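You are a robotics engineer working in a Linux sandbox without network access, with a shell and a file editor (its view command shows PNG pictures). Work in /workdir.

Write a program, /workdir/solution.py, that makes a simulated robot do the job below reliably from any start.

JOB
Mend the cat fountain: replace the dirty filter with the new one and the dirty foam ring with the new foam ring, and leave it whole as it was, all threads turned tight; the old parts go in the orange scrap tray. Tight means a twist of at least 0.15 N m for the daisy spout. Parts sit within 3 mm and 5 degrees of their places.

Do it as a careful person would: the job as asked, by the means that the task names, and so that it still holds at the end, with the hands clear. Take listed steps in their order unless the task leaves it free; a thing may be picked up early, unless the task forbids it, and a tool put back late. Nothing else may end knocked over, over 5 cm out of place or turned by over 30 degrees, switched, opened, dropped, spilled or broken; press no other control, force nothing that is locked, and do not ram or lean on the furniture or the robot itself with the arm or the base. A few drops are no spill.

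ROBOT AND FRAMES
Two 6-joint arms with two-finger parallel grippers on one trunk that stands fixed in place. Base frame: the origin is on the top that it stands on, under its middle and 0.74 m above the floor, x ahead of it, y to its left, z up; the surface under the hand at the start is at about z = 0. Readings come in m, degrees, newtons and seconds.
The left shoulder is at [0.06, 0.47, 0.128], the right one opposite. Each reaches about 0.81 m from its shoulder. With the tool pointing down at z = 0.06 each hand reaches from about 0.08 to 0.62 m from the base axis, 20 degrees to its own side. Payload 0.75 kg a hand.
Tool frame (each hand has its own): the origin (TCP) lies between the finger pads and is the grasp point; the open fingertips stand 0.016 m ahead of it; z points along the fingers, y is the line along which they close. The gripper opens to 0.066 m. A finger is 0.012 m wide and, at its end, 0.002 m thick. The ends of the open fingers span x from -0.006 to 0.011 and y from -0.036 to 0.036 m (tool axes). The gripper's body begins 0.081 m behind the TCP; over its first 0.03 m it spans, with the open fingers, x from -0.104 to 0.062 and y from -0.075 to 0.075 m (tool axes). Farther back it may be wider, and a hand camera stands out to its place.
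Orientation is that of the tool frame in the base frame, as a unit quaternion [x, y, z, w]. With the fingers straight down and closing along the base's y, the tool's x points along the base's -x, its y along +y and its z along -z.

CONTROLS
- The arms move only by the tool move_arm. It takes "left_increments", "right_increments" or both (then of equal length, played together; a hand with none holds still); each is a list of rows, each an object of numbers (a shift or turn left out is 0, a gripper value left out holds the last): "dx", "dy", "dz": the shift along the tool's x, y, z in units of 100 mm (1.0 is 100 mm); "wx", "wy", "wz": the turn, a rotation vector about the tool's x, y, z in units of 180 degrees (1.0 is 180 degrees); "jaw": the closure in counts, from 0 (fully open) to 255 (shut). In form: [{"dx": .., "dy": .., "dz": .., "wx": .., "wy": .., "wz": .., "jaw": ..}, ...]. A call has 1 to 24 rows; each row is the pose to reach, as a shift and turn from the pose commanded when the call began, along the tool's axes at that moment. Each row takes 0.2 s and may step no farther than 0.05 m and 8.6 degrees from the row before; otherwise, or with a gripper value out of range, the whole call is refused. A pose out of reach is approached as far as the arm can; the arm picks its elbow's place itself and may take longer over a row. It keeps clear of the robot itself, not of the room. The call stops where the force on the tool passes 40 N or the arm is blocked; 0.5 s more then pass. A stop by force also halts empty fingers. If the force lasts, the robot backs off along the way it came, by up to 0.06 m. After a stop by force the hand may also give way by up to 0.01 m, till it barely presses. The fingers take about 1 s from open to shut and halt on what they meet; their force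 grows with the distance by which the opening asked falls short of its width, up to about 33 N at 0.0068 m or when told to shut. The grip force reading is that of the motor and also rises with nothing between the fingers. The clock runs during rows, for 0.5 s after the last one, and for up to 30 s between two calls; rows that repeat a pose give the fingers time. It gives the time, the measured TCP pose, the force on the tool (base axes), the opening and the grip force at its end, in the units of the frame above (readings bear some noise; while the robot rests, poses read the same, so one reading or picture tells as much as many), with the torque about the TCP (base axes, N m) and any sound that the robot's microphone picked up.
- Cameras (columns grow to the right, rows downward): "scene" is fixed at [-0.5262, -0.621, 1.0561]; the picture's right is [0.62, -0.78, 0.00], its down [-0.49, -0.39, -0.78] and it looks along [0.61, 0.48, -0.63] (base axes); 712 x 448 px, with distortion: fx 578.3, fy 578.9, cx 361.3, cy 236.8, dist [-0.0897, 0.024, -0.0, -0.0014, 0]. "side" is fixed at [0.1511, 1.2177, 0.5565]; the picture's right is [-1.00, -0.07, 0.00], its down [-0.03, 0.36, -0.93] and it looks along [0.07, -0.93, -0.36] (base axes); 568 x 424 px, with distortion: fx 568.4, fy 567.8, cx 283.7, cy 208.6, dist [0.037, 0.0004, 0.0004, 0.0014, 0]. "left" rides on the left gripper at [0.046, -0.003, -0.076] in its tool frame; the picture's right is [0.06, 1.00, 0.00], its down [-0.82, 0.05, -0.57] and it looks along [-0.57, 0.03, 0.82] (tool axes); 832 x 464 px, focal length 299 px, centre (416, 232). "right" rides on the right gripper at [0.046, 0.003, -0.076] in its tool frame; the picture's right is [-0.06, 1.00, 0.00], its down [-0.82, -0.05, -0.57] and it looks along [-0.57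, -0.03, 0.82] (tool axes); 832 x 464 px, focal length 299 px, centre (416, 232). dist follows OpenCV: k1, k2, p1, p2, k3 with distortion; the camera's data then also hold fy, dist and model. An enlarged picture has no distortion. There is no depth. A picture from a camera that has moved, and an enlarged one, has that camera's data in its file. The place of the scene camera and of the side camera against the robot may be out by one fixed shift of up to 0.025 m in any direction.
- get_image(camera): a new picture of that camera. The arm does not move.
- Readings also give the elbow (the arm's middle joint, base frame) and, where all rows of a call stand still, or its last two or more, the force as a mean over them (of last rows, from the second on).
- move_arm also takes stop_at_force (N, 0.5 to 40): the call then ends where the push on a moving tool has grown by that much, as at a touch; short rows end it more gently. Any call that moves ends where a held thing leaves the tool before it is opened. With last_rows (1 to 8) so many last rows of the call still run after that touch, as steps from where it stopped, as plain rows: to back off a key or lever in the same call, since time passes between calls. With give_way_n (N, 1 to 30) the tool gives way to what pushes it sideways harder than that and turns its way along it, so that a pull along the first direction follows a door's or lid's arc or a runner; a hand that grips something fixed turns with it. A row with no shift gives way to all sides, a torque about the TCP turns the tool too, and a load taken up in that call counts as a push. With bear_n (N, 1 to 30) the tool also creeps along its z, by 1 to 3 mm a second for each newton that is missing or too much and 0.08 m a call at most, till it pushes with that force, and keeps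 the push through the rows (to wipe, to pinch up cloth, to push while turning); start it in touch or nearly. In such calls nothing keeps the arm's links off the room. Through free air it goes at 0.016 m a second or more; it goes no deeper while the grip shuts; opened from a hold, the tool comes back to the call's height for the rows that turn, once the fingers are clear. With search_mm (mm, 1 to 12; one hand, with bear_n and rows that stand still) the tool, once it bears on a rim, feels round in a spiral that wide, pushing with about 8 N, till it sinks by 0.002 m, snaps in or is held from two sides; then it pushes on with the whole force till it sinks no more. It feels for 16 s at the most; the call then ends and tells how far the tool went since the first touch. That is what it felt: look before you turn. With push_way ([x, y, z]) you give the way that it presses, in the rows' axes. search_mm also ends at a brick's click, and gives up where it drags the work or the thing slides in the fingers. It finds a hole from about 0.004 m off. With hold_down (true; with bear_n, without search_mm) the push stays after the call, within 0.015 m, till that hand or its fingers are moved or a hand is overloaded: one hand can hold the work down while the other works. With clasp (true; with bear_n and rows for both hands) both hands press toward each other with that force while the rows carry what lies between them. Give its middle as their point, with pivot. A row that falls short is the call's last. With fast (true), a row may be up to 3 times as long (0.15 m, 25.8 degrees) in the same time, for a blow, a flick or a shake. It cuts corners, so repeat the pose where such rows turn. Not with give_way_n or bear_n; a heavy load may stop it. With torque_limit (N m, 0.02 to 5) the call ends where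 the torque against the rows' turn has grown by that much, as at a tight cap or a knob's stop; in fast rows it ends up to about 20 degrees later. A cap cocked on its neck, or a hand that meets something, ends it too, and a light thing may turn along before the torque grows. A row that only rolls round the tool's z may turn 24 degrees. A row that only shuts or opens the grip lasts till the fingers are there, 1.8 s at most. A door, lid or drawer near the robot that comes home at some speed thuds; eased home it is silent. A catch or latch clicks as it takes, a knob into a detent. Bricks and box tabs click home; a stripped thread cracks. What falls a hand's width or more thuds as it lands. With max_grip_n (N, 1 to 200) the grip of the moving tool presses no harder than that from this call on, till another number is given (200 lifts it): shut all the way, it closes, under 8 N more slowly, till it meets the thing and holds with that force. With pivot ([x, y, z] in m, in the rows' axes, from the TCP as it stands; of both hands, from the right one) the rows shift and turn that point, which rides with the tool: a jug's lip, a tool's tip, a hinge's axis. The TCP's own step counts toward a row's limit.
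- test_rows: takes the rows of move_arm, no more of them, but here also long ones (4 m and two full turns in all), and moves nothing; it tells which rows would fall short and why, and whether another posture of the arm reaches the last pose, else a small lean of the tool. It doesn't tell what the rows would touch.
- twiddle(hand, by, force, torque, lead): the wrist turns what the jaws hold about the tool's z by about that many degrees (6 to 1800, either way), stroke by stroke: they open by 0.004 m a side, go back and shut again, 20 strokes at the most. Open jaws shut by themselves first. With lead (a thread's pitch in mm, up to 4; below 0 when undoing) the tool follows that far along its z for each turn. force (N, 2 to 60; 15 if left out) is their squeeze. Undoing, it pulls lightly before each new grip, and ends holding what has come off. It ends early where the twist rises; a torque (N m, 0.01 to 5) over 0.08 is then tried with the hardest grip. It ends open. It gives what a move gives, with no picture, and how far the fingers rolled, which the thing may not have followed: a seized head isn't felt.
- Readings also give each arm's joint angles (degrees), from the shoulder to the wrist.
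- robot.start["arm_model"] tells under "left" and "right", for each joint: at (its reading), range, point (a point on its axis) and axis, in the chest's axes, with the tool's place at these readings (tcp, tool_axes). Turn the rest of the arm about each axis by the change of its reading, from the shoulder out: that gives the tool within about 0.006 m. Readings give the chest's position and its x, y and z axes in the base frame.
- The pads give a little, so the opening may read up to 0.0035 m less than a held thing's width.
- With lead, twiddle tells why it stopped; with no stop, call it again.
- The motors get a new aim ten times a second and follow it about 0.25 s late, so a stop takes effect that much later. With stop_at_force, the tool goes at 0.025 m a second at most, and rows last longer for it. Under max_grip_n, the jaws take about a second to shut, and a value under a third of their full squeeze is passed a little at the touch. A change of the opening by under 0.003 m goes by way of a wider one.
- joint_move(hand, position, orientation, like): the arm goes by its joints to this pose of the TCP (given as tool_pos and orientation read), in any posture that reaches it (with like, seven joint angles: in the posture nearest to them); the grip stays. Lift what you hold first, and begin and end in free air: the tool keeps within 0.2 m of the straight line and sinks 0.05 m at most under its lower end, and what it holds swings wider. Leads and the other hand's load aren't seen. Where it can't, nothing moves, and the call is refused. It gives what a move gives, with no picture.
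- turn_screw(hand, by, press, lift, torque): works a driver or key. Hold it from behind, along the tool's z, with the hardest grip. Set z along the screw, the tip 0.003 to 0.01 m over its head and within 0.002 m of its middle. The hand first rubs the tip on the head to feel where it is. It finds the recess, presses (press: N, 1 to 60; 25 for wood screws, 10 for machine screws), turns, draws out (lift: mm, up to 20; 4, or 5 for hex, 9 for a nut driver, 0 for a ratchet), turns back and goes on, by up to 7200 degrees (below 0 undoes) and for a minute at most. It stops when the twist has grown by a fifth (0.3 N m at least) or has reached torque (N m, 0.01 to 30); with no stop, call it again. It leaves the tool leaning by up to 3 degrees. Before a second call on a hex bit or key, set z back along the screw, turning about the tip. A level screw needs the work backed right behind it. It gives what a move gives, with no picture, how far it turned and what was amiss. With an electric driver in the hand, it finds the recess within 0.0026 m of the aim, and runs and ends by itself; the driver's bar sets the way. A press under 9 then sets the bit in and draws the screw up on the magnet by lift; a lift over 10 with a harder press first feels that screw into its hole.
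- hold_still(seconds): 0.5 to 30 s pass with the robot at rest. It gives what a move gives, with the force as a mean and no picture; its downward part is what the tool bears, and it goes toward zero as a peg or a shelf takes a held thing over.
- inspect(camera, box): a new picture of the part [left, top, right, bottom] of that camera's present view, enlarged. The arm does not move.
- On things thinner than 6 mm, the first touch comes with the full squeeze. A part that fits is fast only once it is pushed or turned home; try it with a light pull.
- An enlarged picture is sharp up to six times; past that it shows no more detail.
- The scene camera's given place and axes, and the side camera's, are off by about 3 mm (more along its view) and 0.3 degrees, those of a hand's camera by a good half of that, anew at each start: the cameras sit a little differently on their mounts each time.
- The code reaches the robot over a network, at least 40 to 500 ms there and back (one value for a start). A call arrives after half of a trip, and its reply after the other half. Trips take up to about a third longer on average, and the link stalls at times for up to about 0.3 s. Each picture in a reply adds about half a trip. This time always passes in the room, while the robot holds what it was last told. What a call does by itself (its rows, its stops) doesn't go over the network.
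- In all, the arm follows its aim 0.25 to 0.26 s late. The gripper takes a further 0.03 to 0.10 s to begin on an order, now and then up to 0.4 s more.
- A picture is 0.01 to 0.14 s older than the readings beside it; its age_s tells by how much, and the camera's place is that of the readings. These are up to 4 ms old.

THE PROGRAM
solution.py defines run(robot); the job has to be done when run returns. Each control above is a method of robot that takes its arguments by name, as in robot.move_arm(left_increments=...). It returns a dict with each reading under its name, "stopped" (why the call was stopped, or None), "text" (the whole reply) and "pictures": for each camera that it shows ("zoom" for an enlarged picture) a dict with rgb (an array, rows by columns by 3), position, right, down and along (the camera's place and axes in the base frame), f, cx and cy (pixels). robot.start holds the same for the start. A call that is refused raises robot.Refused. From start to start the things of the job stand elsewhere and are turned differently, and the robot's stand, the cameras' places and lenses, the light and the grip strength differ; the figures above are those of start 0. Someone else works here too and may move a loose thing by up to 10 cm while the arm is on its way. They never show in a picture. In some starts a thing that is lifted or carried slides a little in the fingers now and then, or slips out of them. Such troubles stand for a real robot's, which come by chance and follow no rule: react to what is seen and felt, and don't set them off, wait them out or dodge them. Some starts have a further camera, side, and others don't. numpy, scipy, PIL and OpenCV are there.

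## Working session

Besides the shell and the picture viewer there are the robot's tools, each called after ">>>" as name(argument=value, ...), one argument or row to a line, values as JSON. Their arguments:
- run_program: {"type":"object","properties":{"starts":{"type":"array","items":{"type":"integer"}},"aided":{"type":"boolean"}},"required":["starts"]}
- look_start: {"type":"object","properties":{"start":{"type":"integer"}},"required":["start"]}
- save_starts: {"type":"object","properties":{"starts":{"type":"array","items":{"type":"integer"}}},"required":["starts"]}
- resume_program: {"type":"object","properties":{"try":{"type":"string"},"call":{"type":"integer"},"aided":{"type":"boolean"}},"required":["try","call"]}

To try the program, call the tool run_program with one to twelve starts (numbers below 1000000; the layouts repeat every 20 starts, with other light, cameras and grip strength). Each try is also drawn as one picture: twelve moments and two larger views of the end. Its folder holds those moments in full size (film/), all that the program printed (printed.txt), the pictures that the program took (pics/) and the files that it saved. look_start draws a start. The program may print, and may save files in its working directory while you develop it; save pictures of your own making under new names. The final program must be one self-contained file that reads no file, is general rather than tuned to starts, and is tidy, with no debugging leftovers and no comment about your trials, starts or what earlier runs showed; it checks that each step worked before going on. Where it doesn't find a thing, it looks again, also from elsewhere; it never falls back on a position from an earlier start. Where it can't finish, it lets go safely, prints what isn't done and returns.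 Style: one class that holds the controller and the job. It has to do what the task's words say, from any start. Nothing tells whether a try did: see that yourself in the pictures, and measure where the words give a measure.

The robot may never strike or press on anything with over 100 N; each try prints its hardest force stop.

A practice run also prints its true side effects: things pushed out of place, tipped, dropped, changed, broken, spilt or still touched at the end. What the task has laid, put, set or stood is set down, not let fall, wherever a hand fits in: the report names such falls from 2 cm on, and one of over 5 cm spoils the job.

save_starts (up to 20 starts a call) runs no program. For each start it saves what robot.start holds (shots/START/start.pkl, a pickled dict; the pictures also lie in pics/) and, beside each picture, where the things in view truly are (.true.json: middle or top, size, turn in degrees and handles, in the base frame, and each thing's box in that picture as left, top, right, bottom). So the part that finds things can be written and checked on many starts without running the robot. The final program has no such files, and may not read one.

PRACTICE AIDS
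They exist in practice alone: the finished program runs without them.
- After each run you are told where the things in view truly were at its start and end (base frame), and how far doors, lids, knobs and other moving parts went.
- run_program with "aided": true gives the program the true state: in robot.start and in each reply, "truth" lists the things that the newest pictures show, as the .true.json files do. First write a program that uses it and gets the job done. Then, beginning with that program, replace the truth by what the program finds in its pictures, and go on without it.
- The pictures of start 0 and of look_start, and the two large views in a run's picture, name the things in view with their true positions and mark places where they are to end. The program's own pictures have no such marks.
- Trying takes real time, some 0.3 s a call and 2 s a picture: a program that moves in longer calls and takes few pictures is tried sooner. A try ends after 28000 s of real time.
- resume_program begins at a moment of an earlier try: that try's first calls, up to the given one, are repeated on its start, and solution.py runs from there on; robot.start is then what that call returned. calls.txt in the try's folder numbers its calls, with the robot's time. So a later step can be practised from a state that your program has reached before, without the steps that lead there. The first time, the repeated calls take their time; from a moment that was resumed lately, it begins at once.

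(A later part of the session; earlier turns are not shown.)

```bash
cd /workdir/dev; cat k_job.py
```

```text
    # ---------------------------------------------------------------- keeping track of the parts

    def note(self, name, pose):
        """Keep a part's measured pose. Its turn about its own axis does not show, and stays as it was."""
        self.poses[name] = (pose[0], self.aligned(self.poses.get(name, pose)[1], pose[1][:, 2]))

    def by_the_bowl(self, name):
        return np.linalg.norm((self.poses[name][0] - self.poses[BOWL][0])[:2]) < 0.108

    def see_bowl(self, view, reach=0.0):
        """Measure the fountain's place, by the dish while that is on, else by the bowl's rim. Gives whether it was seen."""
        if DISH in self.stack:
            found = self.find_dashes(view, self.poses[DISH][0])
            if found:
                self.put_bowl(found.middle)
        else:
            steps, (place, axes) = np.arange(-reach, reach + 0.001, 0.04), self.poses[BOWL]
            found = self.best_fit([view], BOWL, [((place + [x, y, 0], axes), [0.004, 0.004, 0.0005, 0.2 * DEG])
                                                 for x in steps for y in steps], 0.025)
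            if found:
                self.put_bowl(found.pose[0])
        return found is not None

    def see(self, views, name, centre, reach=0.0):
        """Measure a part where it is thought to be or, failing that, within reach of centre. Gives whether it was seen."""
        if name == BOWL or name in self.stack:
            return self.see_bowl(views[-1]) or (reach > 0 and self.see_bowl(views[-1], reach))
        if name == DISH:
            found = self.find_dashes(views[-1], self.poses[DISH][0] * [1, 1, 0])
            if found:
                self.note(name, (np.r_[found.middle, 0], np.eye(3)))
            return found is not None
        found = None
        if name in self.poses:
            spread = [0.004, 0.004, 0.005, 6 * DEG] if self.by_the_bowl(name) else [0.004, 0.004, 0.0015, DEG]
            found = self.best_fit(views, name, [(self.poses[name], spread)], 0.015)
        if reach and (found is None or found.support < 0.75):
            found = max(filter(None, (found, self.spot_part(views, name, centre, reach))), key=lambda fit: fit.support, default=None)
        if found:
            self.note(name, found.pose)
        return found is not None

    def see_held(self, hand):
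        """Check that the hand still holds its part, and measure how that sits in the fingers. Gives the view."""
        arm, view = self.arms[hand], self.look(hand)
        name, (place, axes) = arm.holds, self.poses[arm.holds]
        if not self.grips(hand, name):
            raise Trouble(f"the {name} has left the {hand} hand")
        if name == DISH:
            found = self.find_dashes(view, place)
        else:
            spread = [0.002, 0.002, 0.002, (0.3 if name == SPOUT else 4) * DEG]
            found = self.best_fit([view], name, [((place + view.tool[:, 2] * shift, axes), spread)
                                                 for shift in (0, -0.003, 0.003, 0.006)], 0.008)
        if found:
            self.note(name, found.pose)
            arm.in_hand = self.compose(self.inverse((view.tcp, view.tool)), self.poses[name])
        return view

    def grips(self, hand, name):
        return abs(self.gap(hand) - self.parts[name].width + 0.001) < 0.005

    def circle(self, centre):
        """Views of a place from above and from several sides."""
        hand = self.by_nearness(centre)[0]
        for side, back in ((0, 0.05), (60, 0.08), (-60, 0.08), (0, 0.16), (120, 0.06), (-120, 0.06)):
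            poses = (self.viewpoint(hand, centre, side * DEG, back + more, 0.19, (8 - 200 * more) * DEG) for more in (0, 0.06, 0.12))
            pose = next(filter(None, poses), None)
            if pose:
                self.travel(hand, *pose)
                yield self.look(hand)

    def search(self, name):
        """Look for a part where it was last, then in the bowl, then all over the table."""
        for centre in [self.poses[known][0] for known in dict.fromkeys((name, BOWL)) if known in self.poses]:
            for view in self.circle(centre):
                if self.see([view], name, centre, 0.16):
                    return
        if not any(self.see([view], name, view.place, 0.4) for view in self.look_all_over()):
            raise Trouble(f"the {name} is nowhere to be seen")

    def find_tray(self):
        if self.tray is None or not any(self.see_tray([view]) for view in self.circle(self.tray[0])):
            self.tray = None
            if not self.see_tray(list(self.look_all_over())):
                raise Trouble("the scrap tray is nowhere to be seen")

    # ---------------------------------------------------------------- taking and setting down

    def opening_for(self, name):
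        return min(OPEN, self.parts[name].width + 0.012)

    def grasp_pose(self, name, tool):
        part, (foot, axes) = self.parts[name], self.poses[name]
        pads = foot + axes[:, 2] * (part.grip - PAD + 0.004 * abs(tool[:, 0] @ axes[:, 2]))
        return pads - tool @ [0.002 * (name in RINGS), 0, PAD], tool

    def plan_grasp(self, hand, name, lean):
        """The best grasp of a part, with the hand leaning against its axis by lean at least."""
        pitches = np.array([0, -10, 10, -20, 20] if name in RINGS else [0]) * DEG
        tilt = self.aligned(np.eye(3), self.poses[name][1][:, 2] if self.lean_of(self.poses[name]) > 3 * DEG else UP)
        choices = []
        for yaw in self.bearing(hand, self.poses[name][0]) + np.arange(0, 360, 15) * DEG:
            for pitch in pitches[np.abs(pitches) >= min(-lean, pitches.max()) - DEG]:
                place, tool = self.grasp_pose(name, tilt @ self.downward(yaw, pitch))
                choices.append((place, tool, 3 * pitch ** 2 + 0.1 * (pitch > 0) + 2 * self.lean_of((place, tool)) ** 2))
        return self.easiest(hand, name, self.opening_for(name), choices)

    def approach(self, hand, name, lean):
        """Bring the open fingers round a part."""
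        self.set_fingers(hand, OPEN)
        for _ in range(4):
            place, tool = self.plan_grasp(hand, name, lean)
            before, views = self.poses[name], []
            for side in (0,) if name in self.stack or not self.by_the_bowl(name) else (-0.03, 0.03):
                self.travel(hand, place + side * tool[:, 1] * [1, 1, 0], tool)
                views.append(self.look(hand))
            if not self.see(views, name, before[0], 0.12):
                self.search(name)
                self.travel(hand, place, tool)
            if np.linalg.norm(self.poses[name][0] - before[0]) < 0.006 and self.poses[name][1][:, 2] @ before[1][:, 2] > np.cos(5 * DEG):
                break
        else:
            raise Trouble(f"the {name} does not stay in one place")
        hover = UP * (self.parts[name].height + 0.03 - self.parts[name].grip)
        if self.by_the_bowl(name) and name not in self.stack:
            hover[2] = max(hover[2], 0.1 - place[2])
        self.set_fingers(hand, self.opening_for(name))
        self.settle(hand, self.grasp_pose(name, tool)[0] + hover, tool)
        if name not in self.stack:
            before = self.poses[name][0]
            if not self.see(views + [self.look(hand)], name, before) or np.linalg.norm(self.poses[name][0] - before) > 0.008:
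                raise Trouble(f"the {name} is no longer under the hand")
        place = self.grasp_pose(name, tool)[0]
        if not self.glide(hand, place, tool, stride=0.008) and self.pose(hand)[0][2] > place[2] + 0.005:
            raise Trouble(f"the fingers cannot get round the {name}")

    def close_on(self, hand, name):
        self.set_fingers(hand, 0, self.parts[name].force)
        if not self.grips(hand, name):
            self.set_fingers(hand, self.opening_for(name))
            raise Trouble(f"the fingers missed the {name}")

    def pick(self, hand, name, lean):
        """Take a part and lift it clear."""
        arm, part = self.arms[hand], self.parts[name]
        self.approach(hand, name, lean)
        if name == SPOUT and name in self.stack:
            self.unscrew(hand)
        else:
            self.close_on(hand, name)
        place, tool = self.pose(hand)
        foot, axes = self.compose(self.inverse((place, tool)), self.poses[name])
        arm.holds, arm.in_hand = name, (foot * [1, 0, 1], self.aligned(axes, axes[:, 2] * [1, 0, 1]))
        if self.by_the_bowl(name):
            self.stack = [other for other in self.stack if other != name]
            self.glide(hand, place + UP * max(part.entry - self.poses[name][0][2], 0.005), tool, stride=0.012)
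        self.rise(hand)
        self.see_held(hand)

    def carrying_pose(self, hand, foot, yaw):
        """The tool pose that holds its part upright, turned by yaw, with its foot there."""
        return self.compose((foot, self.turn(UP * yaw)), self.inverse(self.arms[hand].in_hand))

    def plan_setting(self, hand, foot):
        """The best turn in which to set the held part down there; dish and cage keep the one that they had."""
        name, yaws = self.arms[hand].holds, np.arange(-180, 180, 10) * DEG
        choices = [(*self.carrying_pose(hand, foot, yaw), 3 * abs(yaw) * (name in (DISH, CAGE))) for yaw in yaws]
        tool = self.easiest(hand, name, self.opening_for(name), choices)[1]
        return self.angle_of((tool @ self.arms[hand].in_hand[1])[:, 0])

    def lower(self, hand, foot, yaw, start):
        """Lower the held part, from this height of its foot on, until it rests. Gives how far above foot it does."""
        place, tool = self.carrying_pose(hand, foot, yaw)
        self.settle(hand, place + UP * (start - foot[2]), tool)
        self.glide(hand, place - UP * 0.006, tool, stride=0.003)
        return self.pose(hand)[0][2] - place[2]

    def release(self, hand):
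        """Let go of the part where it rests, and go up."""
        arm, (place, tool) = self.arms[hand], self.pose(hand)
        name, arm.holds = arm.holds, None
        self.poses[name] = self.compose((place, tool), arm.in_hand)
        self.bear(hand)
        self.set_fingers(hand, self.opening_for(name))
        self.glide(hand, place + UP * (self.parts[name].height + 0.024 - self.parts[name].grip), tool)
        self.rise(hand)
        self.set_fingers(hand, OPEN)

    def set_down(self, hand, foot):
        """Set the held part down on the table or in the tray."""
        name, yaw = self.arms[hand].holds, self.plan_setting(hand, foot)
        self.travel(hand, *self.carrying_pose(hand, foot, yaw))
        self.see_held(hand)
        self.move(hand, *self.carrying_pose(hand, foot + UP * 0.035, yaw), step=0.02)
        if self.lower(hand, foot, yaw, foot[2] + 0.018) > 0.009:
            self.spots[len(self.spots)] = (foot, self.parts[name].radius)
            raise Trouble(f"something lies where the {name} was to go")
        self.release(hand)
        self.poses[name] = (np.r_[self.poses[name][0][:2], foot[2]], self.aligned(self.poses[name][1], UP))
        if not self.see([self.look(hand)], name, foot, 0.08):
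            self.search(name)

    def lean_between(self, hand, name, goal):
        """The lean with which a hand carries a part from its place to goal; None if it cannot."""
        leans = [self.lean_for(hand, place) for place in (self.poses[name][0], goal)]
        return None if None in leans else min(leans)

    def set_aside(self, name, hands=None):
        """Move a part to a clear spot that these hands reach."""
        hand = self.by_nearness(self.poses[name][0])[0]
        spot = self.choose_spot(name, hands or [hand])
        lean = self.lean_between(hand, name, spot)
        if lean is None:
            raise Trouble(f"the {name} is out of reach")
        self.pick(hand, name, lean)
        self.set_down(hand, spot)

    def fetch(self, name, goal):
        """Take a part in a hand that reaches goal, handing it over by way of the table if need be. Gives that hand."""
        for _ in range(3):
            hands = [self.main] if name in (DISH, SPOUT) else self.by_nearness(goal)
            leans = {hand: self.lean_between(hand, name, goal) for hand in hands}
            hand = max((hand for hand in hands if leans[hand] is not None), key=leans.get, default=None)
            if hand:
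                self.pick(hand, name, leans[hand])
                return hand
            self.set_aside(name, HANDS)
        raise Trouble(f"neither hand can bring the {name} to its place")

    # ---------------------------------------------------------------- the spout's thread

    def regrip_spout(self, hand, wrist, foot):
        """Turn the open hand back to this wrist angle, centre it on the spout, whose foot is at this height, and take hold."""
        self.bear(hand)
        self.roll(hand, wrist - self.wrist(hand))
        self.see_bowl(self.look(hand))
        self.settle(hand, self.poses[BOWL][0] + UP * (foot + self.parts[SPOUT].grip), self.downward(self.yaw(hand)))
        self.close_on(hand, SPOUT)

    def unscrew(self, hand):
        """Turn the spout, which stands between the open fingers, until it lifts without the fountain."""
        part = self.parts[SPOUT]
        for stroke in range(7):
            self.regrip_spout(hand, WRIST_END, min(part.seat + stroke * THREAD_LEAD * WRIST_END / np.pi, THREAD_START))
            if stroke == 0:
                self.bear(hand, 0.002)
                self.roll(hand, -20 * DEG, step=4 * DEG)
            self.bear(hand)
            stopped = self.roll(hand, -WRIST_END - self.wrist(hand), THREAD_LEAD, step=8 * DEG)
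            if stopped:
                raise Trouble(f"the spout does not turn freely ({stopped})")
            if stroke >= 3:
                place, tool = self.pose(hand)
                self.glide(hand, place + UP * 0.008, tool, stride=0.004)
                dish = self.find_dashes(self.look(hand), self.poses[DISH][0])
                if dish and dish.pose[0][2] < self.parts[DISH].seat + 0.003:
                    self.poses[SPOUT] = (self.pose(hand)[0] - UP * part.grip, np.eye(3))
                    return
                self.glide(hand, place, tool, stride=0.003)
                self.bear(hand)
            self.set_fingers(hand, OPEN)
        raise Trouble("the spout does not come off")

    def twist(self, hand):
        return self.state[hand + "_moment"][2]

    def tighten(self, hand, idle):
        """Turn on in small steps. Gives whether the twist has risen to tight."""
        for step in range(30):
            if self.wrist(hand) > WRIST_END + 8 * DEG or (step > 14 and self.twist(hand) - idle < 0.06):
                break
            self.roll(hand, 1.5 * DEG)
            self.call("hold_still", seconds=0.5)
            if self.twist(hand) - idle > TWIST:
                return True
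        return False

    def screw(self, hand):
        """Turn the spout, which is held on the riser's tip, until it is tight; then open the fingers."""
        turned, twists = 0.0, []
        while turned < 6 * 2 * np.pi:
            if self.wrist(hand) > WRIST_END - 15 * DEG:
                self.bear(hand)
                self.set_fingers(hand, OPEN)
                self.regrip_spout(hand, -WRIST_END, max(THREAD_START - THREAD_LEAD * turned / (2 * np.pi), self.parts[SPOUT].seat))
            self.bear(hand, 0.002 * (turned < 400 * DEG))
            before, step = self.wrist(hand), (7 if turned < 700 * DEG else 3.5) * DEG
            stopped = self.roll(hand, min(WRIST_END - before, 23 * step), THREAD_LEAD, step, torque_limit=0.12)
            turned += self.wrist(hand) - before
            if not stopped:
                twists.append(self.twist(hand))
            elif self.tighten(hand, np.median(twists or [0.05])):
                self.set_fingers(hand, OPEN)
                if turned < 600 * DEG:
                    raise Trouble("the spout jams before it is home")
                return
        self.set_fingers(hand, OPEN)
        raise Trouble("the spout's thread does not catch")

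    # ---------------------------------------------------------------- the job

    def in_tray(self, name):
        return (np.abs((self.poses[name][0] - self.tray[0]) @ self.tray[1]) < [*(TRAY_HALF - 0.02), 0.025]).all()

    def tray_place(self, hand, name):
        """The end of the tray that is farther from the other old part, else the one nearer to the hand."""
        ends = [self.tray[0] + way * 0.034 * self.tray[1][:, 0] for way in (-1, 1)]
        others = [self.poses[other][0] for other in (OLD_FILTER, OLD_FOAM) if other != name and self.in_tray(other)]
        return max(ends, key=lambda end: np.linalg.norm(end[:2] - (others[0][:2] if others else self.arms[hand].shoulder)))

    def scrap(self, name):
        """Put an old part in the tray."""
        if self.tray is None:
            self.find_tray()
        if not self.in_tray(name):
            hand = self.fetch(name, self.tray_place(self.by_nearness(self.tray[0])[0], name))
            for _ in range(3):
                foot, before = self.tray_place(hand, name), self.tray[0]
                place, tool = self.carrying_pose(hand, foot, self.plan_setting(hand, foot))
                self.travel(hand, place + 0.06 * tool[:, 0] * [1, 1, 0], tool)
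                if not self.see_tray([self.see_held(hand)]):
                    self.find_tray()
                if np.linalg.norm(self.tray[0] - before) < 0.015:
                    break
            self.set_down(hand, self.tray_place(hand, name))
        if not self.in_tray(name):
            raise Trouble(f"the {name} is not in the tray")

    def slip_on(self, hand):
        """Lower the held part over the riser as far as it goes by itself, feeling round for the way in."""
        name, part = self.arms[hand].holds, self.parts[self.arms[hand].holds]
        rest = THREAD_START if name == SPOUT else part.seat
        yaw = self.plan_setting(hand, self.poses[BOWL][0] + UP * rest)
        self.travel(hand, *self.carrying_pose(hand, self.poses[BOWL][0], yaw))
        if name == SPOUT:
            yaw += WRIST_END + self.wrist(hand)
            self.roll(hand, -WRIST_END - self.wrist(hand))
        for shift in [0, 0, *(0.0017 * np.exp(np.arange(5) * 0.4j * np.pi)), *(0.0032 * np.exp(np.arange(8) * 0.25j * np.pi))]:
            self.move(hand, *self.carrying_pose(hand, self.poses[BOWL][0] + UP * (part.entry + 0.015), yaw), step=0.008)
            view = self.see_held(hand)
            if name != DISH and not self.see([view], BOWL, None, 0.12):
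                raise Trouble("the fountain is not where it was")
            if self.lower(hand, self.poses[BOWL][0] + [np.real(shift), np.imag(shift), rest], yaw, part.entry + 0.012) < 0.004:
                return
            self.glide(hand, *self.carrying_pose(hand, self.poses[BOWL][0] + UP * (part.entry + 0.005), yaw))
        raise Trouble(f"the {name} does not go on")

    def check_seated(self, hand, name):
        """Make sure by eye that the top part sits in its place."""
        part, view = self.parts[name], self.look(hand)
        if not self.see([view], BOWL, None):
            self.search(BOWL)
            view = self.look(hand)
        seat = self.poses[name]
        if name == DISH:
            found = self.find_dashes(view, seat[0])
        else:
            spread = [0.001, 0.001, 0.003, (1 if name == SPOUT else 3) * DEG]
            found = self.best_fit([view], name, [((seat[0] + UP * rise, seat[1]), spread) for rise in (0, 0.006, 0.012)], 0.003)
        if not found or np.linalg.norm(found.pose[0] - seat[0]) > 0.004 or self.lean_of(found.pose) > (1.2 if name == DISH else 5) * DEG:
            raise Trouble(f"the {name} does not sit in its place")

    def mount(self, name):
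        """Put a part on the riser."""
        if name == DISH and not self.see([self.look(self.main)], BOWL, None):
            self.search(BOWL)
        hand = self.fetch(name, self.poses[BOWL][0])
        self.slip_on(hand)
        self.stack.append(name)
        if name == SPOUT:
            self.arms[hand].holds = None
            self.screw(hand)
            self.rise(hand)
        else:
            self.release(hand)
        self.put_bowl(self.poses[BOWL][0])
        self.check_seated(hand, name)

    def gather(self):
        """Find the new parts, and get the filter out of the foam ring's way if it lies in the bowl."""
        for name in (NEW_FOAM, NEW_FILTER):
            if name not in self.poses:
                self.search(name)

    def clear_bowl(self):
        if self.by_the_bowl(NEW_FILTER):
            self.set_aside(NEW_FILTER)

    def free_hands(self):
        """Set down what is still held, look for what was lost, and raise the open hands."""
        for hand, arm in self.arms.items():
            name = arm.holds
            if name and self.grips(hand, name):
                self.set_down(hand, self.choose_spot(name, [hand]))
            elif not arm.parked:
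                arm.holds = None
                self.set_fingers(hand, min(OPEN, self.gap(hand) + 0.012))
                self.rise(hand)
                if name:
                    self.poses[name] = (self.pose(hand)[0] * [1, 1, 0], self.aligned(self.poses[name][1], UP))
                    self.set_fingers(hand, OPEN)
                    self.search(name)

    def attempt(self, step, *arguments):
        for tries in range(1, TRIES + 1):
            try:
                if tries > 1:
                    self.free_hands()
                return step(*arguments)
            except Trouble as trouble:
                if tries == TRIES:
                    raise
                print(f"Trying again: {trouble}.")

    def plan(self):
        self.survey()
        self.choose_spot(OLD_FILTER, HANDS)
        self.choose_spot(DISH, [self.main])

    def steps(self):
        steps = [("look over the table", self.plan)]
        steps += [(f"take off the {name}", self.set_aside, name) for name in (SPOUT, DISH, CAGE)]
        steps += [("find the new parts", self.gather)]
        steps += [(f"scrap the {name}", self.scrap, name) for name in (OLD_FILTER, OLD_FOAM)]
        steps += [("clear the bowl", self.clear_bowl)]
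        return steps + [(f"put on the {name}", self.mount, name) for name in (NEW_FOAM, NEW_FILTER, CAGE, DISH, SPOUT)]
```

```bash
cd /workdir; ls; ls tries 2>/dev/null | tail -5; cat dev/lg.sh dev/sub.py dev/vl.py dev/off.py; d=$(ls -d */021_start3); ls $d | head -30; grep -h -E "^  fit|^@" $d/dbg.txt $d/*/dbg.txt 2>/dev/null | cut -c1-150 | head -150
```

```text
dev
my
pics
runs
shots
solution.py
start0
#!/bin/bash
# compact view of a debug log
cat /workdir/runs/$1*/dbg.txt | grep -v hold_still | sed -e "s/move_arm {'\(.\)[a-z]*_increments': /mv \1/" -e "s/'centre': //" -e "s/'foot_top_z': //" | cut -c1-${2:-160}
def sub(f,a,b,n=1):
    f='/workdir/dev/'+f; t=open(f).read(); assert t.count(a)==n,(f,a,t.count(a)); open(f,'w').write(t.replace(a,b))
def between(f,a,b,new):
    f='/workdir/dev/'+f; t=open(f).read(); i=t.index(a); j=t.index(b,i) if b else len(t); open(f,'w').write(t[:i]+new+t[j:])
import pickle,cv2,numpy as np,glob
from types import SimpleNamespace
np.set_printoptions(precision=4,suppress=True,linewidth=200)
def load(run,n):
    d=glob.glob(f'/workdir/runs/{run}*')[0]
    v=SimpleNamespace(**pickle.load(open(f'{d}/v/{n:03d}.pkl','rb'))); v.rgb=cv2.imread(f'{d}/v/{n:03d}.png')[:,:,::-1].copy(); return v
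def cam(v): return dict(C=v.place,Rc=v.axes,f=v.f,cx=v.centre[0]+.5,cy=v.centre[1]+.5,rgb=v.rgb)
def proj(v,P):
    l=(np.asarray(P)-v.place)@v.axes.T; return l[...,:2]/l[...,2:]*v.f+v.centre
def crop(v,P,r,size=480,circles=(),c=None):
    u=proj(v,P); k=v.f*r/np.linalg.norm(np.asarray(P)-v.place); s=size/(2*k)
    M=np.array([[s,0,size/2-s*u[0]],[0,s,size/2-s*u[1]]]); im=cv2.warpAffine(v.rgb[:,:,::-1],M,(size,size),flags=cv2.INTER_CUBIC)
    for q in circles:
        rr,z=q[:2]; cc=q[2] if len(q)>2 else (c if c is not None else P)
        a=np.arange(36)*np.pi/18; w=proj(v,np.c_[cc[0]+rr*np.cos(a),cc[1]+rr*np.sin(a),0*a+z])@M[:,:2].T+M[:,2]
        for p in w: cv2.circle(im,(int(round(p[0]*16)),int(round(p[1]*16))),16,(0,0,255),-1,cv2.LINE_AA,4)
    return im
def grid(ims,cols,out='/workdir/my/f.png'):
    ims=list(ims)
    while len(ims)%cols: ims.append(ims[0]*0)
    cv2.imwrite(out,np.vstack([np.hstack(ims[i:i+cols]) for i in range(0,len(ims),cols)]))
# offline harness
import pickle,glob,sys,time,os
from vl import *
src=''.join(open('/workdir/dev/'+f).read() for f in('k_head.py','k_kin.py','k_cal.py','k_see.py','k_map.py','k_job.py') if os.path.exists('/workdir/dev/'+f)); exec(compile(src,'core','exec'))
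def job(start=3):
    return FountainJob(SimpleNamespace(start=pickle.load(open(f'/workdir/shots/{start%20}/start.pkl','rb'))))
def overlay(s,v,name,pose,others=(),size=400,r=None,text=''):
    part=s.parts[name]; P=pose[0]+pose[1]@[0,0,part.face[2]]; r=r or part.radius*1.35
    u=proj(v,P); k=v.f*r/np.linalg.norm(P-v.place); sc=size/(2*k); M=np.array([[sc,0,size/2-sc*u[0]],[0,sc,size/2-sc*u[1]]]); im=cv2.warpAffine(v.rgb[:,:,::-1],M,(size,size),flags=cv2.INTER_CUBIC)
    pts=s.contour(v,name,pose,others)
    for p in (proj(v,pose[0]+pts@pose[1].T)@M[:,:2].T+M[:,2]) if len(pts) else []: cv2.circle(im,(int(round(p[0]*16)),int(round(p[1]*16))),18,(0,0,255),-1,cv2.LINE_AA,4)
    cv2.putText(im,text,(3,size-5),0,0.5,(0,255,255),1); return im
calls.txt
ck307.pkl
ck410.pkl
ck515.pkl
ck577.pkl
ck646.pkl
ck704.pkl
ck756.pkl
ck859.pkl
dbg.txt
dyn.pkl
film
film.png
pics
printed.txt
solution.py
v
@ STEP 4 find the new parts #298 t=475 cpu=1
  fit new filter 1 0 None
  fit new filter 1 2 None
  fit new filter 1 3 None
  fit new filter 1 2 ('sup 0.51 n 30 like 0.95', [157.9, 248.7, 4.0], '0.0')
  fit new filter 1 3 ('sup 0.57 n 96 like 0.84', [218.3, 120.0, 64.9], '19.3')
@ STEP 5 scrap the dirty filter #307 t=491 cpu=3
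  fit bowl 1 1 ('sup 0.91 n 54 like 1.00', [226.8, 95.2, -0.2], '0.0')
  fit dirty filter 1 4 ('sup 0.85 n 79 like 0.88', [227.5, 95.7, 116.9], '1.2')
  fit dirty filter 1 4 ('sup 0.90 n 78 like 0.81', [168.5, -278.5, 117.3], '2.1')
  fit dirty filter 1 4 ('sup 0.88 n 77 like 0.79', [206.9, -226.5, 117.0], '0.8')
@ TROUBLE in set_down #344 Trouble('something lies where the dirty filter was to go')
@ RETRY
  fit dirty filter 1 4 ('sup 0.90 n 78 like 0.81', [280.8, -69.1, 112.8], '0.8')
  fit dirty filter 1 1 ('sup 0.87 n 101 like 0.80', [282.8, -69.5, -1.8], '0.2')
  fit dirty filter 1 1 ('sup 0.90 n 102 like 0.82', [282.5, -70.0, -2.7], '0.2')
  fit dirty filter 2 1 ('sup 0.76 n 201 like 0.80', [282.0, -69.6, -2.3], '0.7')
  fit dirty filter 1 4 ('sup 0.80 n 79 like 0.86', [283.3, -70.4, 119.5], '2.0')
  fit dirty filter 1 4 ('sup 0.87 n 80 like 0.83', [179.2, -278.8, 123.5], '1.3')
  fit dirty filter 1 4 ('sup 0.90 n 79 like 0.84', [211.3, -227.1, 117.6], '0.6')
  fit dirty filter 1 1 ('sup 0.87 n 102 like 0.80', [213.4, -225.7, 3.4], '0.1')
@ STEP 6 scrap the dirty foam ring #410 t=634 cpu=12
  fit bowl 1 1 ('sup 0.93 n 53 like 1.00', [226.8, 95.3, -0.2], '0.0')
  fit dirty foam ring 1 4 ('sup 0.91 n 71 like 0.98', [226.1, 97.2, 117.1], '0.4')
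  fit dirty foam ring 1 4 ('sup 0.86 n 71 like 1.00', [202.6, -351.9, 122.1], '1.6')
  fit dirty foam ring 1 4 ('sup 0.92 n 70 like 1.00', [210.7, -287.1, 111.8], '6.0')
  fit dirty foam ring 1 1 ('sup 0.74 n 83 like 0.98', [212.8, -289.6, 2.7], '0.1')
  fit dirty foam ring 1 2 ('sup 0.78 n 83 like 0.98', [212.5, -288.3, 0.2], '0.2')
  fit dirty foam ring 1 2 ('sup 0.60 n 84 like 0.40', [211.1, -229.0, 4.4], '0.5')
@ STEP 7 clear the bowl #515 t=816 cpu=30
@ STEP 8 put on the new foam ring #515 t=816 cpu=30
  fit new foam ring 1 1 ('sup 0.89 n 95 like 0.83', [69.0, 192.4, -2.0], '0.7')
  fit new foam ring 2 1 ('sup 0.77 n 189 like 0.92', [69.5, 192.4, -2.6], '0.6')
  fit new foam ring 1 4 ('sup 0.91 n 73 like 0.97', [68.3, 192.7, 119.0], '0.8')
  fit new foam ring 1 4 ('sup 0.89 n 72 like 0.98', [224.2, 94.3, 109.6], '1.8')
  fit bowl 1 1 ('sup 0.97 n 50 like 1.00', [228.1, 98.3, -0.0], '0.0')
  fit bowl 1 1 ('sup 0.96 n 58 like 1.00', [227.6, 98.3, 0.1], '0.0')
  fit new foam ring 1 3 ('sup 0.90 n 81 like 0.92', [227.3, 97.9, 29.3], '1.6')
@ STEP 9 put on the new filter #577 t=893 cpu=34
  fit new filter 1 1 None
  fit new filter 1 2 ('sup 0.88 n 75 like 0.84', [60.5, 291.4, -0.3], '0.3')
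  fit new filter 1 2 None
  fit new filter 1 2 None
  fit new filter 1 2 None
  fit new filter 1 1 ('sup 0.91 n 103 like 0.93', [60.7, 291.6, -1.1], '0.1')
  fit new filter 2 1 None
@ TROUBLE in approach #588 Trouble('the new filter is no longer under the hand')
@ RETRY
  fit new filter 1 1 None
  fit new filter 1 2 ('sup 0.97 n 55 like 0.96', [131.1, 325.9, -0.2], '0.2')
  fit new filter 1 2 None
  fit new filter 1 2 None
  fit new filter 1 1 ('sup 0.92 n 103 like 0.95', [131.2, 325.1, -0.7], '0.2')
  fit new filter 2 1 ('sup 0.79 n 207 like 0.96', [131.7, 325.8, -0.7], '0.5')
  fit new filter 1 4 ('sup 0.82 n 84 like 0.94', [130.4, 324.2, 119.5], '2.5')
  fit new filter 1 4 ('sup 0.86 n 84 like 1.00', [225.7, 98.1, 105.9], '2.1')
  fit bowl 1 1 ('sup 0.96 n 58 like 1.00', [227.9, 98.6, -0.4], '0.0')
  fit bowl 1 1 ('sup 0.94 n 65 like 1.00', [227.7, 98.2, 0.2], '0.0')
  fit new filter 1 3 ('sup 0.91 n 87 like 0.95', [226.9, 97.7, 47.5], '0.7')
@ STEP 10 put on the cage #646 t=978 cpu=40
  fit cage 1 1 ('sup 0.86 n 209 like 0.94', [296.5, 487.6, -2.6], '0.6')
  fit cage 2 1 ('sup 0.72 n 383 like 0.95', [296.8, 488.6, -1.5], '0.9')
  fit cage 1 4 ('sup 0.92 n 119 like 0.89', [296.1, 489.0, 113.3], '0.8')
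  fit cage 1 4 ('sup 0.92 n 119 like 0.78', [231.8, 100.0, 107.6], '1.3')
  fit bowl 1 1 ('sup 0.93 n 47 like 1.00', [228.3, 97.7, 0.2], '0.0')
  fit bowl 1 1 ('sup 0.98 n 59 like 1.00', [227.9, 97.6, -0.1], '0.0')
  fit cage 1 3 ('sup 0.83 n 194 like 0.93', [228.5, 97.2, 33.1], '1.7')
@ STEP 11 put on the drinking dish #704 t=1049 cpu=44
  fit bowl 1 1 ('sup 0.97 n 59 like 1.00', [227.9, 97.7, -0.1], '0.0')
@ STEP 12 put on the daisy spout #756 t=1112 cpu=48
  fit daisy spout 1 1 ('sup 0.93 n 54 like 0.87', [159.1, 258.4, -1.9], '0.3')
  fit daisy spout 2 1 ('sup 0.82 n 107 like 0.93', [159.6, 258.3, -1.5], '0.3')
  fit daisy spout 1 4 ('sup 0.90 n 50 like 0.97', [157.6, 257.4, 121.9], '0.3')
  fit daisy spout 1 4 ('sup 0.88 n 50 like 0.97', [225.9, 98.9, 116.3], '0.4')
  fit daisy spout 1 3 ('sup 0.93 n 52 like 0.97', [224.1, 99.8, 80.3], '0.1')
@ DONE 1314.7 53.312991724
```

```bash
cd /workdir/dev; ./lg.sh 021 190 | awk '/#325 /,/#348 /' | head -50; echo ......; ./lg.sh 021 170 | awk '/#428 /,/#500 /' | grep -v "^#.*look" | head -40
```

```text
#325 t=524 mv r3} p [226.4  96.   79. ] tilt [2.8 9.7] yaw 73 F [0.2, -0.6, -7.7] Mz -0.01 gap 54.5 16.0 
#326 t=525 mv r3} p [227.   96.9  91.5] tilt [3.  9.8] yaw 74 F [0.1, -0.7, -6.8] Mz 0.01 gap 54.5 16.1 
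#327 t=526 mv r3} p [226.2  96.  100.1] tilt [2.8 9.8] yaw 73 F [-2.4, -5.0, -5.6] Mz -0.07 gap 54.5 15.7 
#328 t=528 mv r3} p [227.3  96.1 118.7] tilt [ 3.1 10. ] yaw 73 F [-6.0, -20.9, -6.4] Mz 0.0 gap 54.5 15.7 
  glide True [ 0.4 -0.5  3.5]
#329 t=528 mv r1} p [226.9  95.4 139.6] tilt [ 3.1 10.5] yaw 74 F [-8.5, -24.5, -6.7] Mz -0.07 gap 54.5 16.0 
#331 look right
  fit dirty filter 1 4 ('sup 0.85 n 79 like 0.88', [227.5, 95.7, 116.9], '1.2')
  ~ held dirty filter [227.5  95.7 116.9] lean 1.2 err [-8.5  0.7 -1.1] true tilt 0 yaw 64.0
  in_hand [ 3.5  0.4 21.9] [-9.7  0.5]
  easiest right dirty filter [ 205. -231.   26.] yaw 53 z [ 0.09  0.14 -0.99] crowd 4.17
#332 t=534 mv r16} p [ 168.6 -278.7  140. ] tilt [6.1 9.7] yaw 53 F [5.3, 10.7, 1.0] Mz 0.01 gap 54.4 15.7 
#334 look right
  fit dirty filter 1 4 ('sup 0.90 n 78 like 0.81', [168.5, -278.5, 117.3], '2.1')
  ~ held dirty filter [ 168.5 -278.5  117.3] lean 2.1 err [-1.5  1.5  3.3] true tilt 1 yaw 44.0
  in_hand [ 3.5  0.4 21.9] [-9.3  0.5]
  ~ tray True (array([ 0.21 , -0.26 ,  0.004]), 96) [0.21, -0.26, 0.013] -90.0
> set_down right t=535
  easiest right dirty filter [ 207. -226.   26.] yaw -267 z [-0.02  0.16 -0.99] crowd 4.23
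#335 t=539 mv r10} p [ 206.5 -226.3  139.3] tilt [-1.  10.3] yaw -267 F [-5.5, -5.6, -2.4] Mz 0.0 gap 54.4 15.7 
#337 look right
  fit dirty filter 1 4 ('sup 0.88 n 77 like 0.79', [206.9, -226.5, 117.0], '0.8')
  ~ held dirty filter [ 206.9 -226.5  117. ] lean 0.8 err [-3.1  1.5  1. ] true tilt 0 yaw 83.0
  in_hand [ 3.5  0.4 21.8] [-9.7  1. ]
#338 t=543 mv r6} p [ 207.2 -225.6   64.6] tilt [-1.5 10.6] yaw -267 F [-0.5, 0.0, 5.9] Mz 0.14 gap 54.4 16.3 
#339 t=545 mv r9} p [ 207.3 -225.7   47.6] tilt [-1.3 10.6] yaw -267 F [0.8, -0.2, -2.2] Mz 0.08 gap 54.4 16.0 
#340 t=548 mv r8} p [ 206.9 -225.9   44.6] tilt [-1.6  9.7] yaw -267 F [-0.3, -0.4, -6.2] Mz -0.03 gap 54.4 15.3 
#341 t=548 mv r1} p [ 206.9 -225.7   42.9] tilt [-1.5 10.3] yaw -267 F [0.8, -0.1, 6.4] Mz 0.03 gap 54.4 16.0 
#342 t=549 mv r1} p [ 206.5 -225.7   39.3] tilt [-1.7  9.7] yaw -267 F [-4.4, -8.6, 2.8] Mz -0.03 gap 54.4 16.0 
#343 t=550 mv r1} p [ 206.7 -226.1   36.7] tilt [-1.8  9.7] yaw -267 F [0.5, 0.9, 6.5] Mz 0.09 gap 54.4 16.2 
#344 t=551 mv r1} p [ 206.5 -226.3   36.6] tilt [-1.7  9.7] yaw -267 F [4.1, 3.7, -5.3] Mz -0.01 gap 54.4 16.6 
  glide False [-0.8  0.1 16.5]
  LOWER 10.5
@ TROUBLE in set_down #344 Trouble('something lies where the dirty filter was to go')
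@ RETRY
> set_down right t=551
  easiest right dirty filter [281. -71.  22.] yaw 53 z [ 0.09  0.15 -0.99] crowd 0.22
#345 t=553 mv r7} p [ 206.6 -226.5  138.1] tilt [-1.3 10.4] yaw -267 F [-0.2, 1.7, -8.2] Mz -0.08 gap 54.4 15.3 
#346 t=556 mv r10} p [280.6 -70.2 135.7] tilt [5.1 8.5] yaw 53 F [-7.2, -12.0, -3.3] Mz -0.07 gap 53.9 12.8 
#348 look right
......
#428 t=663 mv r3} p [225.4  93.5  71.7] tilt [2.6 8.8] yaw 74 F [1.3, 1.8, -7.6] Mz -0.03 gap 50.3 16.3 
#429 t=665 mv r3} p [225.4  93.4  84.8] tilt [2.9 9. ] yaw 74 F [1.9, 2.1, -8.0] Mz 0.01 gap 50.3 16.0 
#430 t=666 mv r3} p [225.   93.6  97.4] tilt [2.7 9.1] yaw 74 F [0.5, 0.8, -7.7] Mz 0.02 gap 50.3 16.2 
#431 t=667 mv r2} p [224.7  93.7 103.6] tilt [2.6 9.2] yaw 74 F [-2.5, -8.9, -4.0] Mz 0.0 gap 50.3 16.0 
#432 t=668 mv r2} p [224.8  94.7 112.9] tilt [2.5 9.2] yaw 74 F [-6.0, -17.9, -2.1] Mz -0.02 gap 50.3 15.8 
  glide True [0.2 0.5 1.2]
#433 t=669 mv r2} p [224.6  94.2 135.5] tilt [2.5 9. ] yaw 74 F [-8.0, -24.5, -7.1] Mz -0.06 gap 50.3 16.1 
  fit dirty foam ring 1 4 ('sup 0.91 n 71 like 0.98', [226.1, 97.2, 117.1], '0.4')
  ~ held dirty foam ring [226.1  97.2 117.1] lean 0.4 err [-7.9  1.2 -1.9] true tilt 0 yaw 64.0
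  in_hand [-0.5  0.4 18.5] [-9.4  0.5]
  easiest right dirty foam ring [ 209. -298.   22.] yaw 84 z [ 0.01  0.16 -0.99] crowd 4.52
#436 t=676 mv r21} p [ 202.4 -354.7  140.4] tilt [ 1.7 11.4] yaw 84 F [9.0, 6.2, 1.2] Mz -0.08 gap 50.3 15.5 
  fit dirty foam ring 1 4 ('sup 0.86 n 71 like 1.00', [202.6, -351.9, 122.1], '1.6')
  ~ held dirty foam ring [ 202.6 -351.9  122.1] lean 1.6 err [-0.4  0.1  2.1] true tilt 2 yaw 74.0
  in_hand [-0.3  0.6 18.2] [-9.9  0.2]
  ~ tray False (array([ 0.21 , -0.26 ,  0.004]), 88) [0.211, -0.258, 0.013] -90.0
> find_tray t=677
#439 t=680 mv r10} p [ 179.3 -300.4  190.5] tilt [-4.6 -5.6] yaw 55 F [-4.5, -7.4, -5.5] Mz -0.01 gap 50.3 16.1 
  ~ tray False (array([ 0.21 , -0.26 ,  0.004]), 88) [0.211, -0.258, 0.013] -90.0
#442 t=686 mv r13} p [ 241.6 -333.   195.3] tilt [ 3.8 -5.1] yaw -246 F [6.1, 6.3, 3.7] Mz -0.04 gap 50.3 16.4 
  ~ tray False (array([ 0.21 , -0.26 ,  0.004]), 88) [0.211, -0.258, 0.013] -90.0
#445 t=693 mv r23} p [ 128.6 -253.   196. ] tilt [-7.3  2.5] yaw -5 F [5.8, 8.9, 4.9] Mz 0.1 gap 50.3 15.8 
  ~ tray False (array([ 0.21 , -0.26 ,  0.004]), 88) [0.211, -0.258, 0.013] -90.0
#448 t=701 mv r24} p [ 235.3 -255.5  197.1] tilt [-0.5 -3.3] yaw -225 F [7.6, 9.7, 4.0] Mz -0.03 gap 50.3 16.1 
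#449 t=703 mv r8} p [ 268.2 -266.7  196.5] tilt [8.5 0.9] yaw -186 F [7.9, 8.4, 3.5] Mz -0.04 gap 50.3 15.8 
  ~ tray False (array([ 0.21 , -0.26 ,  0.004]), 88) [0.211, -0.258, 0.013] -90.0
#452 t=710 mv r24} p [ 218.  -231.   194.1] tilt [ 6.4 -5.8] yaw 33 F [-4.4, -10.2, -5.3] Mz 0.06 gap 49.6 14.2 
#453 t=715 mv r18} p [ 183.3 -205.8  197.1] tilt [-2.9  8.9] yaw -65 F [6.3, 8.7, 3.4] Mz 0.08 gap 49.6 14.6 
  ~ tray False (array([ 0.21 , -0.26 ,  0.004]), 88) [0.211, -0.258, 0.013] -90.0
#456 t=720 mv r11} p [ 283.9 -436.4  271. ] tilt [0.2 4.6] yaw -9 F [3.3, 0.2, -5.1] Mz -0.03 gap 49.5 14.5 
#457 t=721 mv r3} p [ 276.2 -471.4  282.1] tilt [0.8 2. ] yaw -0 F [1.9, -0.5, -7.2] Mz -0.05 gap 49.5 13.4 
#458 t=725 mv l18} p [ 61.1 180.1 298.1] tilt [1.7 8.2] yaw -89 F [0.1, 11.1, -9.0] Mz 0.03 gap 66.1 0.0 
#460 t=728 mv l9} p [206.5 262.9 299.4] tilt [-8.7 14.2] yaw -55 F [3.8, -6.4, 1.8] Mz 0.08 gap 66.1 0.0 
#462 t=731 mv l9} p [267.4 396.9 300.7] tilt [-22.8   8.6] yaw -20 F [9.6, -3.9, 3.7] Mz 0.03 gap 66.1 0.0 
#464 t=734 mv l9} p [267.6 547.9 297.6] tilt [-23.1  -8.5] yaw 20 F [-0.3, -0.9, -4.5] Mz -0.02 gap 66.1 0.0 
#466 t=736 mv l10} p [279.6 472.1 279.9] tilt [-0.1  0.2] yaw 1 F [8.2, 1.8, 6.4] Mz -0.06 gap 66.1 0.1 
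#467 t=741 mv r18} p [  56.9 -181.   301. ] tilt [ 0.5 -6.9] yaw 90 F [1.3, -9.9, -8.9] Mz -0.02 gap 49.5 14.3 
#469 t=744 mv r9} p [ 203.3 -263.6  304.8] tilt [ -8.7 -11.4] yaw 55 F [7.3, 10.9, 5.3] Mz -0.07 gap 49.5 13.9 
#471 t=747 mv r10} p [ 266.3 -396.8  300.7] tilt [-22.5  -7.2] yaw 20 F [8.8, 3.7, 4.1] Mz -0.04 gap 49.5 13.7 
#473 t=750 mv r9} p [ 268.4 -548.1  298.4] tilt [-22.4   9.7] yaw -20 F [2.1, -0.8, 3.1] Mz -0.03 gap 49.5 14.2 
```

```bash
cd /workdir/dev; cat /workdir/runs/021*/dbg.txt | sed -e "s/move_arm {'\(.\)[a-z]*_increments': /mv \1/" | awk '/> screw/,/DONE/' | cut -c1-215 | grep -v "'hold_still'\|look" | head -90
```

```text
> screw left t=1162
#794 t=1163 mv l1} p [228.5  97.9 142.3] tilt [-0.2 -0.2] yaw -264 F [0.2, -2.9, 10.1] Mz -0.01 gap 51.5 19.1 
#795 t=1170 mv l23, 'torque_limit': 0.12} p [228.7  96.9 140.6] tilt [ 0.1 -0.7] yaw -64 F [0.7, -1.9, 6.1] Mz 0.03 gap 51.4 18.9 
#796 t=1171 mv l1} p [228.8  96.8 140.5] tilt [ 0.1 -0.7] yaw -64 F [1.7, -2.5, 12.7] Mz 0.02 gap 51.4 18.4 
#797 t=1176 mv l23, 'torque_limit': 0.12} p [228.   97.5 138.8] tilt [-0.1 -0.6] yaw -225 F [1.1, -3.5, 12.1] Mz 0.04 gap 51.4 18.1 
#798 t=1177 mv l1} p [228.   97.4 138.9] tilt [-0.1 -0.6] yaw -225 F [-1.2, 2.6, -5.0] Mz 0.07 gap 51.3 18.3 
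#799 t=1178 mv l2, 'max_grip_n': 200} p [228.3  97.5 139.1] tilt [ 0.  -0.5] yaw -225 F [-1.2, 2.4, -3.3] Mz 0.05 gap 66.1 0.1 
#800 t=1179 mv l1} p [228.3  97.4 139.3] tilt [ 0.  -0.5] yaw -225 F [-0.6, 1.4, -3.4] Mz 0.05 gap 66.1 0.1 
#801 t=1184 mv l24} p [228.9  97.6 139.8] tilt [ 0.2 -0.6] yaw -74 F [-1.5, 2.8, -3.9] Mz -0.04 gap 66.1 0.2 
#802 t=1190 mv l24} p [228.9  97.8 140.3] tilt [ 0.3 -0.5] yaw 77 F [-1.3, 4.3, -4.1] Mz 0.0 gap 66.1 0.1 
#803 t=1191 mv l3} p [229.   97.8 140.4] tilt [ 0.2 -0.5] yaw -264 F [0.8, 3.1, -2.2] Mz -0.03 gap 66.1 0.2 
#804 hold_still {'seconds': 0.5} 
  dashes (7, [228.6, 98.2, 64.0], '0.5')
#806 t=1195 mv l8} p [228.7  98.7 139.7] tilt [-0.1  0.3] yaw -264 F [2.4, -2.6, -3.3] Mz -0.03 gap 66.1 0.0 
#807 t=1197 mv l8} p [229.   98.2 143.4] tilt [-0.   0.3] yaw -263 F [-2.1, 4.2, -5.5] Mz 0.02 gap 66.1 0.1 
#808 t=1199 mv l2, 'max_grip_n': 20} p [228.4  97.7 143.6] tilt [-0.1  0.2] yaw -263 F [-0.5, -0.9, 0.4] Mz 0.03 gap 54.5 19.0 
#809 t=1200 mv l1} p [228.5  97.7 143.5] tilt [-0.1  0.2] yaw -263 F [2.8, -4.7, 9.9] Mz 0.0 gap 54.5 19.9 
#810 t=1205 mv l23, 'torque_limit': 0.12} p [228.6  97.1 141.8] tilt [ 0.1 -0.3] yaw -64 F [2.0, -3.7, 4.7] Mz 0.0 gap 54.3 18.5 
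#811 t=1206 mv l1} p [228.6  97.  141.9] tilt [ 0.  -0.3] yaw -64 F [5.7, -10.0, 1.9] Mz 0.01 gap 54.3 18.4 
#812 t=1214 mv l23, 'torque_limit': 0.12} p [228.   97.6 141.1] tilt [-0.  -0.1] yaw -225 F [3.0, -6.9, -0.2] Mz 0.03 gap 54.1 18.3 
#813 t=1215 mv l1} p [228.   97.7 141.1] tilt [-0.  -0.1] yaw -225 F [2.4, -5.3, 0.7] Mz 0.04 gap 54.1 18.9 
#814 t=1216 mv l2, 'max_grip_n': 200} p [227.7  97.5 141.2] tilt [-0.1 -0.2] yaw -225 F [1.4, -2.4, -3.3] Mz 0.0 gap 65.9 0.2 
#815 t=1217 mv l1} p [227.7  97.5 141.3] tilt [-0.1 -0.3] yaw -225 F [0.9, -2.3, -2.5] Mz 0.01 gap 65.9 0.1 
#816 t=1222 mv l24} p [227.7  97.3 141.8] tilt [-0.1 -0.4] yaw -74 F [-0.2, -0.9, -3.4] Mz -0.01 gap 65.9 0.0 
#817 t=1228 mv l24} p [227.8  97.2 142.7] tilt [-0.  -0.5] yaw 77 F [4.4, -8.8, 0.6] Mz -0.05 gap 65.9 0.0 
#818 t=1229 mv l3} p [227.7  97.7 142.8] tilt [ 0.  -0.4] yaw -264 F [2.5, -3.1, -0.9] Mz -0.03 gap 65.9 0.0 
#819 hold_still {'seconds': 0.5} 
  dashes (7, [228.3, 98.3, 63.6], '0.4')
#821 t=1233 mv l8} p [229.1  98.6 140.9] tilt [ 0.1 -0.1] yaw -264 F [2.0, -1.8, -4.6] Mz -0.03 gap 65.9 0.0 
#822 t=1235 mv l8} p [227.7  98.2 141. ] tilt [-0.2  0.1] yaw -264 F [2.3, -5.4, -0.1] Mz -0.03 gap 65.9 0.2 
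#823 t=1237 mv l2, 'max_grip_n': 20} p [228.1  98.3 141.1] tilt [-0.   0.1] yaw -263 F [3.6, -4.8, 0.4] Mz 0.04 gap 54.7 19.5 
#824 t=1238 mv l1} p [228.2  98.3 141.1] tilt [-0.   0.1] yaw -263 F [2.6, -6.0, 0.0] Mz -0.01 gap 54.7 19.0 
#825 t=1246 mv l23, 'torque_limit': 0.12} p [226.9  97.5 140.2] tilt [-0.1 -0.1] yaw -65 F [-1.7, -1.3, 0.0] Mz 0.09 gap 54.7 19.3 
#826 t=1247 mv l1} p [226.7  97.5 140.2] tilt [-0.  0.] yaw -65 F [-0.1, 0.7, -1.1] Mz 0.05 gap 54.7 19.2 
#827 t=1252 mv l23, 'torque_limit': 0.12} p [225.8  97.9 139.4] tilt [-0.2 -0.1] yaw -145 F [1.2, -0.2, -0.8] Mz 0.02 gap 54.7 18.9 
#828 t=1253 mv l1} p [225.8  97.8 139.4] tilt [-0.2 -0.1] yaw -145 F [0.8, -2.7, -0.7] Mz 0.01 gap 54.7 19.5 
#829 t=1261 mv l23, 'torque_limit': 0.12} p [225.8  98.6 138.6] tilt [-0.1  0.1] yaw -226 F [0.6, -5.0, 0.1] Mz 0.05 gap 54.7 19.2 
#830 t=1262 mv l1} p [225.7  98.7 138.6] tilt [-0.1  0.3] yaw -226 F [2.5, -4.7, 1.1] Mz 0.02 gap 54.7 18.7 
#831 t=1263 mv l2, 'max_grip_n': 200} p [225.5  98.6 138.7] tilt [-0.2  0.2] yaw -226 F [1.7, -5.3, -1.2] Mz -0.03 gap 66.1 0.1 
#832 t=1264 mv l1} p [225.5  98.4 138.8] tilt [-0.1  0. ] yaw -226 F [1.6, -4.3, -0.9] Mz -0.04 gap 66.1 0.1 
#833 t=1270 mv l24} p [225.5  98.6 139.7] tilt [-0.1  0. ] yaw -75 F [-2.3, 4.6, -5.5] Mz -0.02 gap 66.1 0.1 
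#834 t=1275 mv l24} p [225.1  98.4 140.2] tilt [-0.1 -0.1] yaw 77 F [1.7, -3.1, -0.8] Mz -0.02 gap 66.1 0.0 
#835 t=1276 mv l3} p [225.3  98.1 140.4] tilt [ 0.1 -0.1] yaw -264 F [1.6, -5.4, 0.7] Mz -0.01 gap 66.1 0.1 
#836 hold_still {'seconds': 0.5} 
  dashes (7, [226.6, 99.1, 63.5], '0.4')
#838 t=1280 mv l8} p [226.3  98.5 138. ] tilt [-0.  -0.2] yaw -265 F [1.4, -5.0, -1.9] Mz 0.02 gap 66.1 0.1 
#839 t=1282 mv l2, 'max_grip_n': 20} p [226.3  99.2 138. ] tilt [0. 0.] yaw -264 F [1.5, -5.7, -0.3] Mz 0.06 gap 54.0 18.9 
#840 t=1282 mv l1} p [226.3  99.2 138. ] tilt [0. 0.] yaw -264 F [2.2, -3.8, -0.1] Mz 0.01 gap 54.0 18.8 
#841 t=1289 mv l23, 'torque_limit': 0.12} p [226.3  99.2 137.6] tilt [-0. -0.] yaw 15 F [-0.5, -1.7, -0.3] Mz 0.04 gap 54.0 18.6 
#842 t=1290 mv l1} p [226.2  99.2 137.6] tilt [-0. -0.] yaw 15 F [0.3, -1.4, 0.6] Mz 0.01 gap 54.0 18.9 
#843 t=1294 mv l23, 'torque_limit': 0.12} p [225.3  99.5 137.3] tilt [-0.1  0.2] yaw -48 F [-1.3, 6.8, -0.6] Mz -0.21 gap 54.0 18.7 {'stopped': 'stopped in row 19 (left hand): the torque grew by the amount asked; th
> tighten left t=1294
#844 t=1295 mv l1} p [225.3  99.5 137.3] tilt [-0.1  0.2] yaw -47 F [-2.8, 5.9, 0.1] Mz 0.1 gap 54.0 19.2 
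#845 hold_still {'seconds': 0.5} 
#846 t=1297 mv l1} p [225.3  99.5 137.3] tilt [-0.2  0.1] yaw -48 F [0.2, -2.7, 2.1] Mz 0.31 gap 53.9 18.5 
#847 hold_still {'seconds': 0.5} 
#848 t=1299 mv l1} p [225.4  99.4 137.3] tilt [-0.1  0.1] yaw -50 F [1.0, -1.4, 1.6] Mz 0.33 gap 53.6 17.6 
#849 hold_still {'seconds': 0.5} 
#850 t=1301 mv l1} p [225.5  99.3 137.3] tilt [0.  0.1] yaw -51 F [-0.5, -0.8, -0.7] Mz 0.32 gap 53.6 17.7 
#851 hold_still {'seconds': 0.5} 
#852 t=1303 mv l1} p [225.4  99.2 137.3] tilt [-0.1  0. ] yaw -53 F [3.2, -6.6, 4.2] Mz 0.4 gap 53.3 17.1 
#853 hold_still {'seconds': 0.5} 
#854 t=1305 mv l1} p [225.3  99.4 137.3] tilt [-0.1  0. ] yaw -54 F [-2.3, 2.5, -0.6] Mz 0.39 gap 53.3 16.9 
#855 hold_still {'seconds': 0.5} 
#856 t=1307 mv l2, 'max_grip_n': 200} p [225.1  99.9 137.4] tilt [-0.2  0.2] yaw -56 F [-2.1, 4.9, -2.4] Mz 0.05 gap 66.1 0.1 
#857 t=1308 mv l2} p [223.5  99.7 178.9] tilt [-0.2 -0.6] yaw -55 F [0.6, -1.2, -6.1] Mz -0.02 gap 66.1 0.0 
> check_seated left daisy spout t=1308
#858 hold_still {'seconds': 0.5} 
  dashes (13, [223.6, 100.6, 64.1], '0.2')
  ~ see True bowl [223.6 100.6   0. ] lean 0.0 err [-7.4  2.6  0. ] true tilt 0 yaw 49.0
  fit daisy spout 1 3 ('sup 0.93 n 52 like 0.97', [224.1, 99.8, 80.3], '0.1')
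CHECKPOINT 859 put on the daisy spout
#860 t=1314 mv l15} p [268.  471.2 282.5] tilt [ 0.7 -1.8] yaw 1 F [8.5, -1.0, 4.4] Mz 0.04 gap 66.1 0.1 
#861 t=1315 mv r1} p [ 281.  -475.1  278.8] tilt [0.  0.6] yaw -1 F [9.7, -1.3, 7.5] Mz 0.06 gap 64.6 0.0 
@ DONE 1314.7 53.312991724
```

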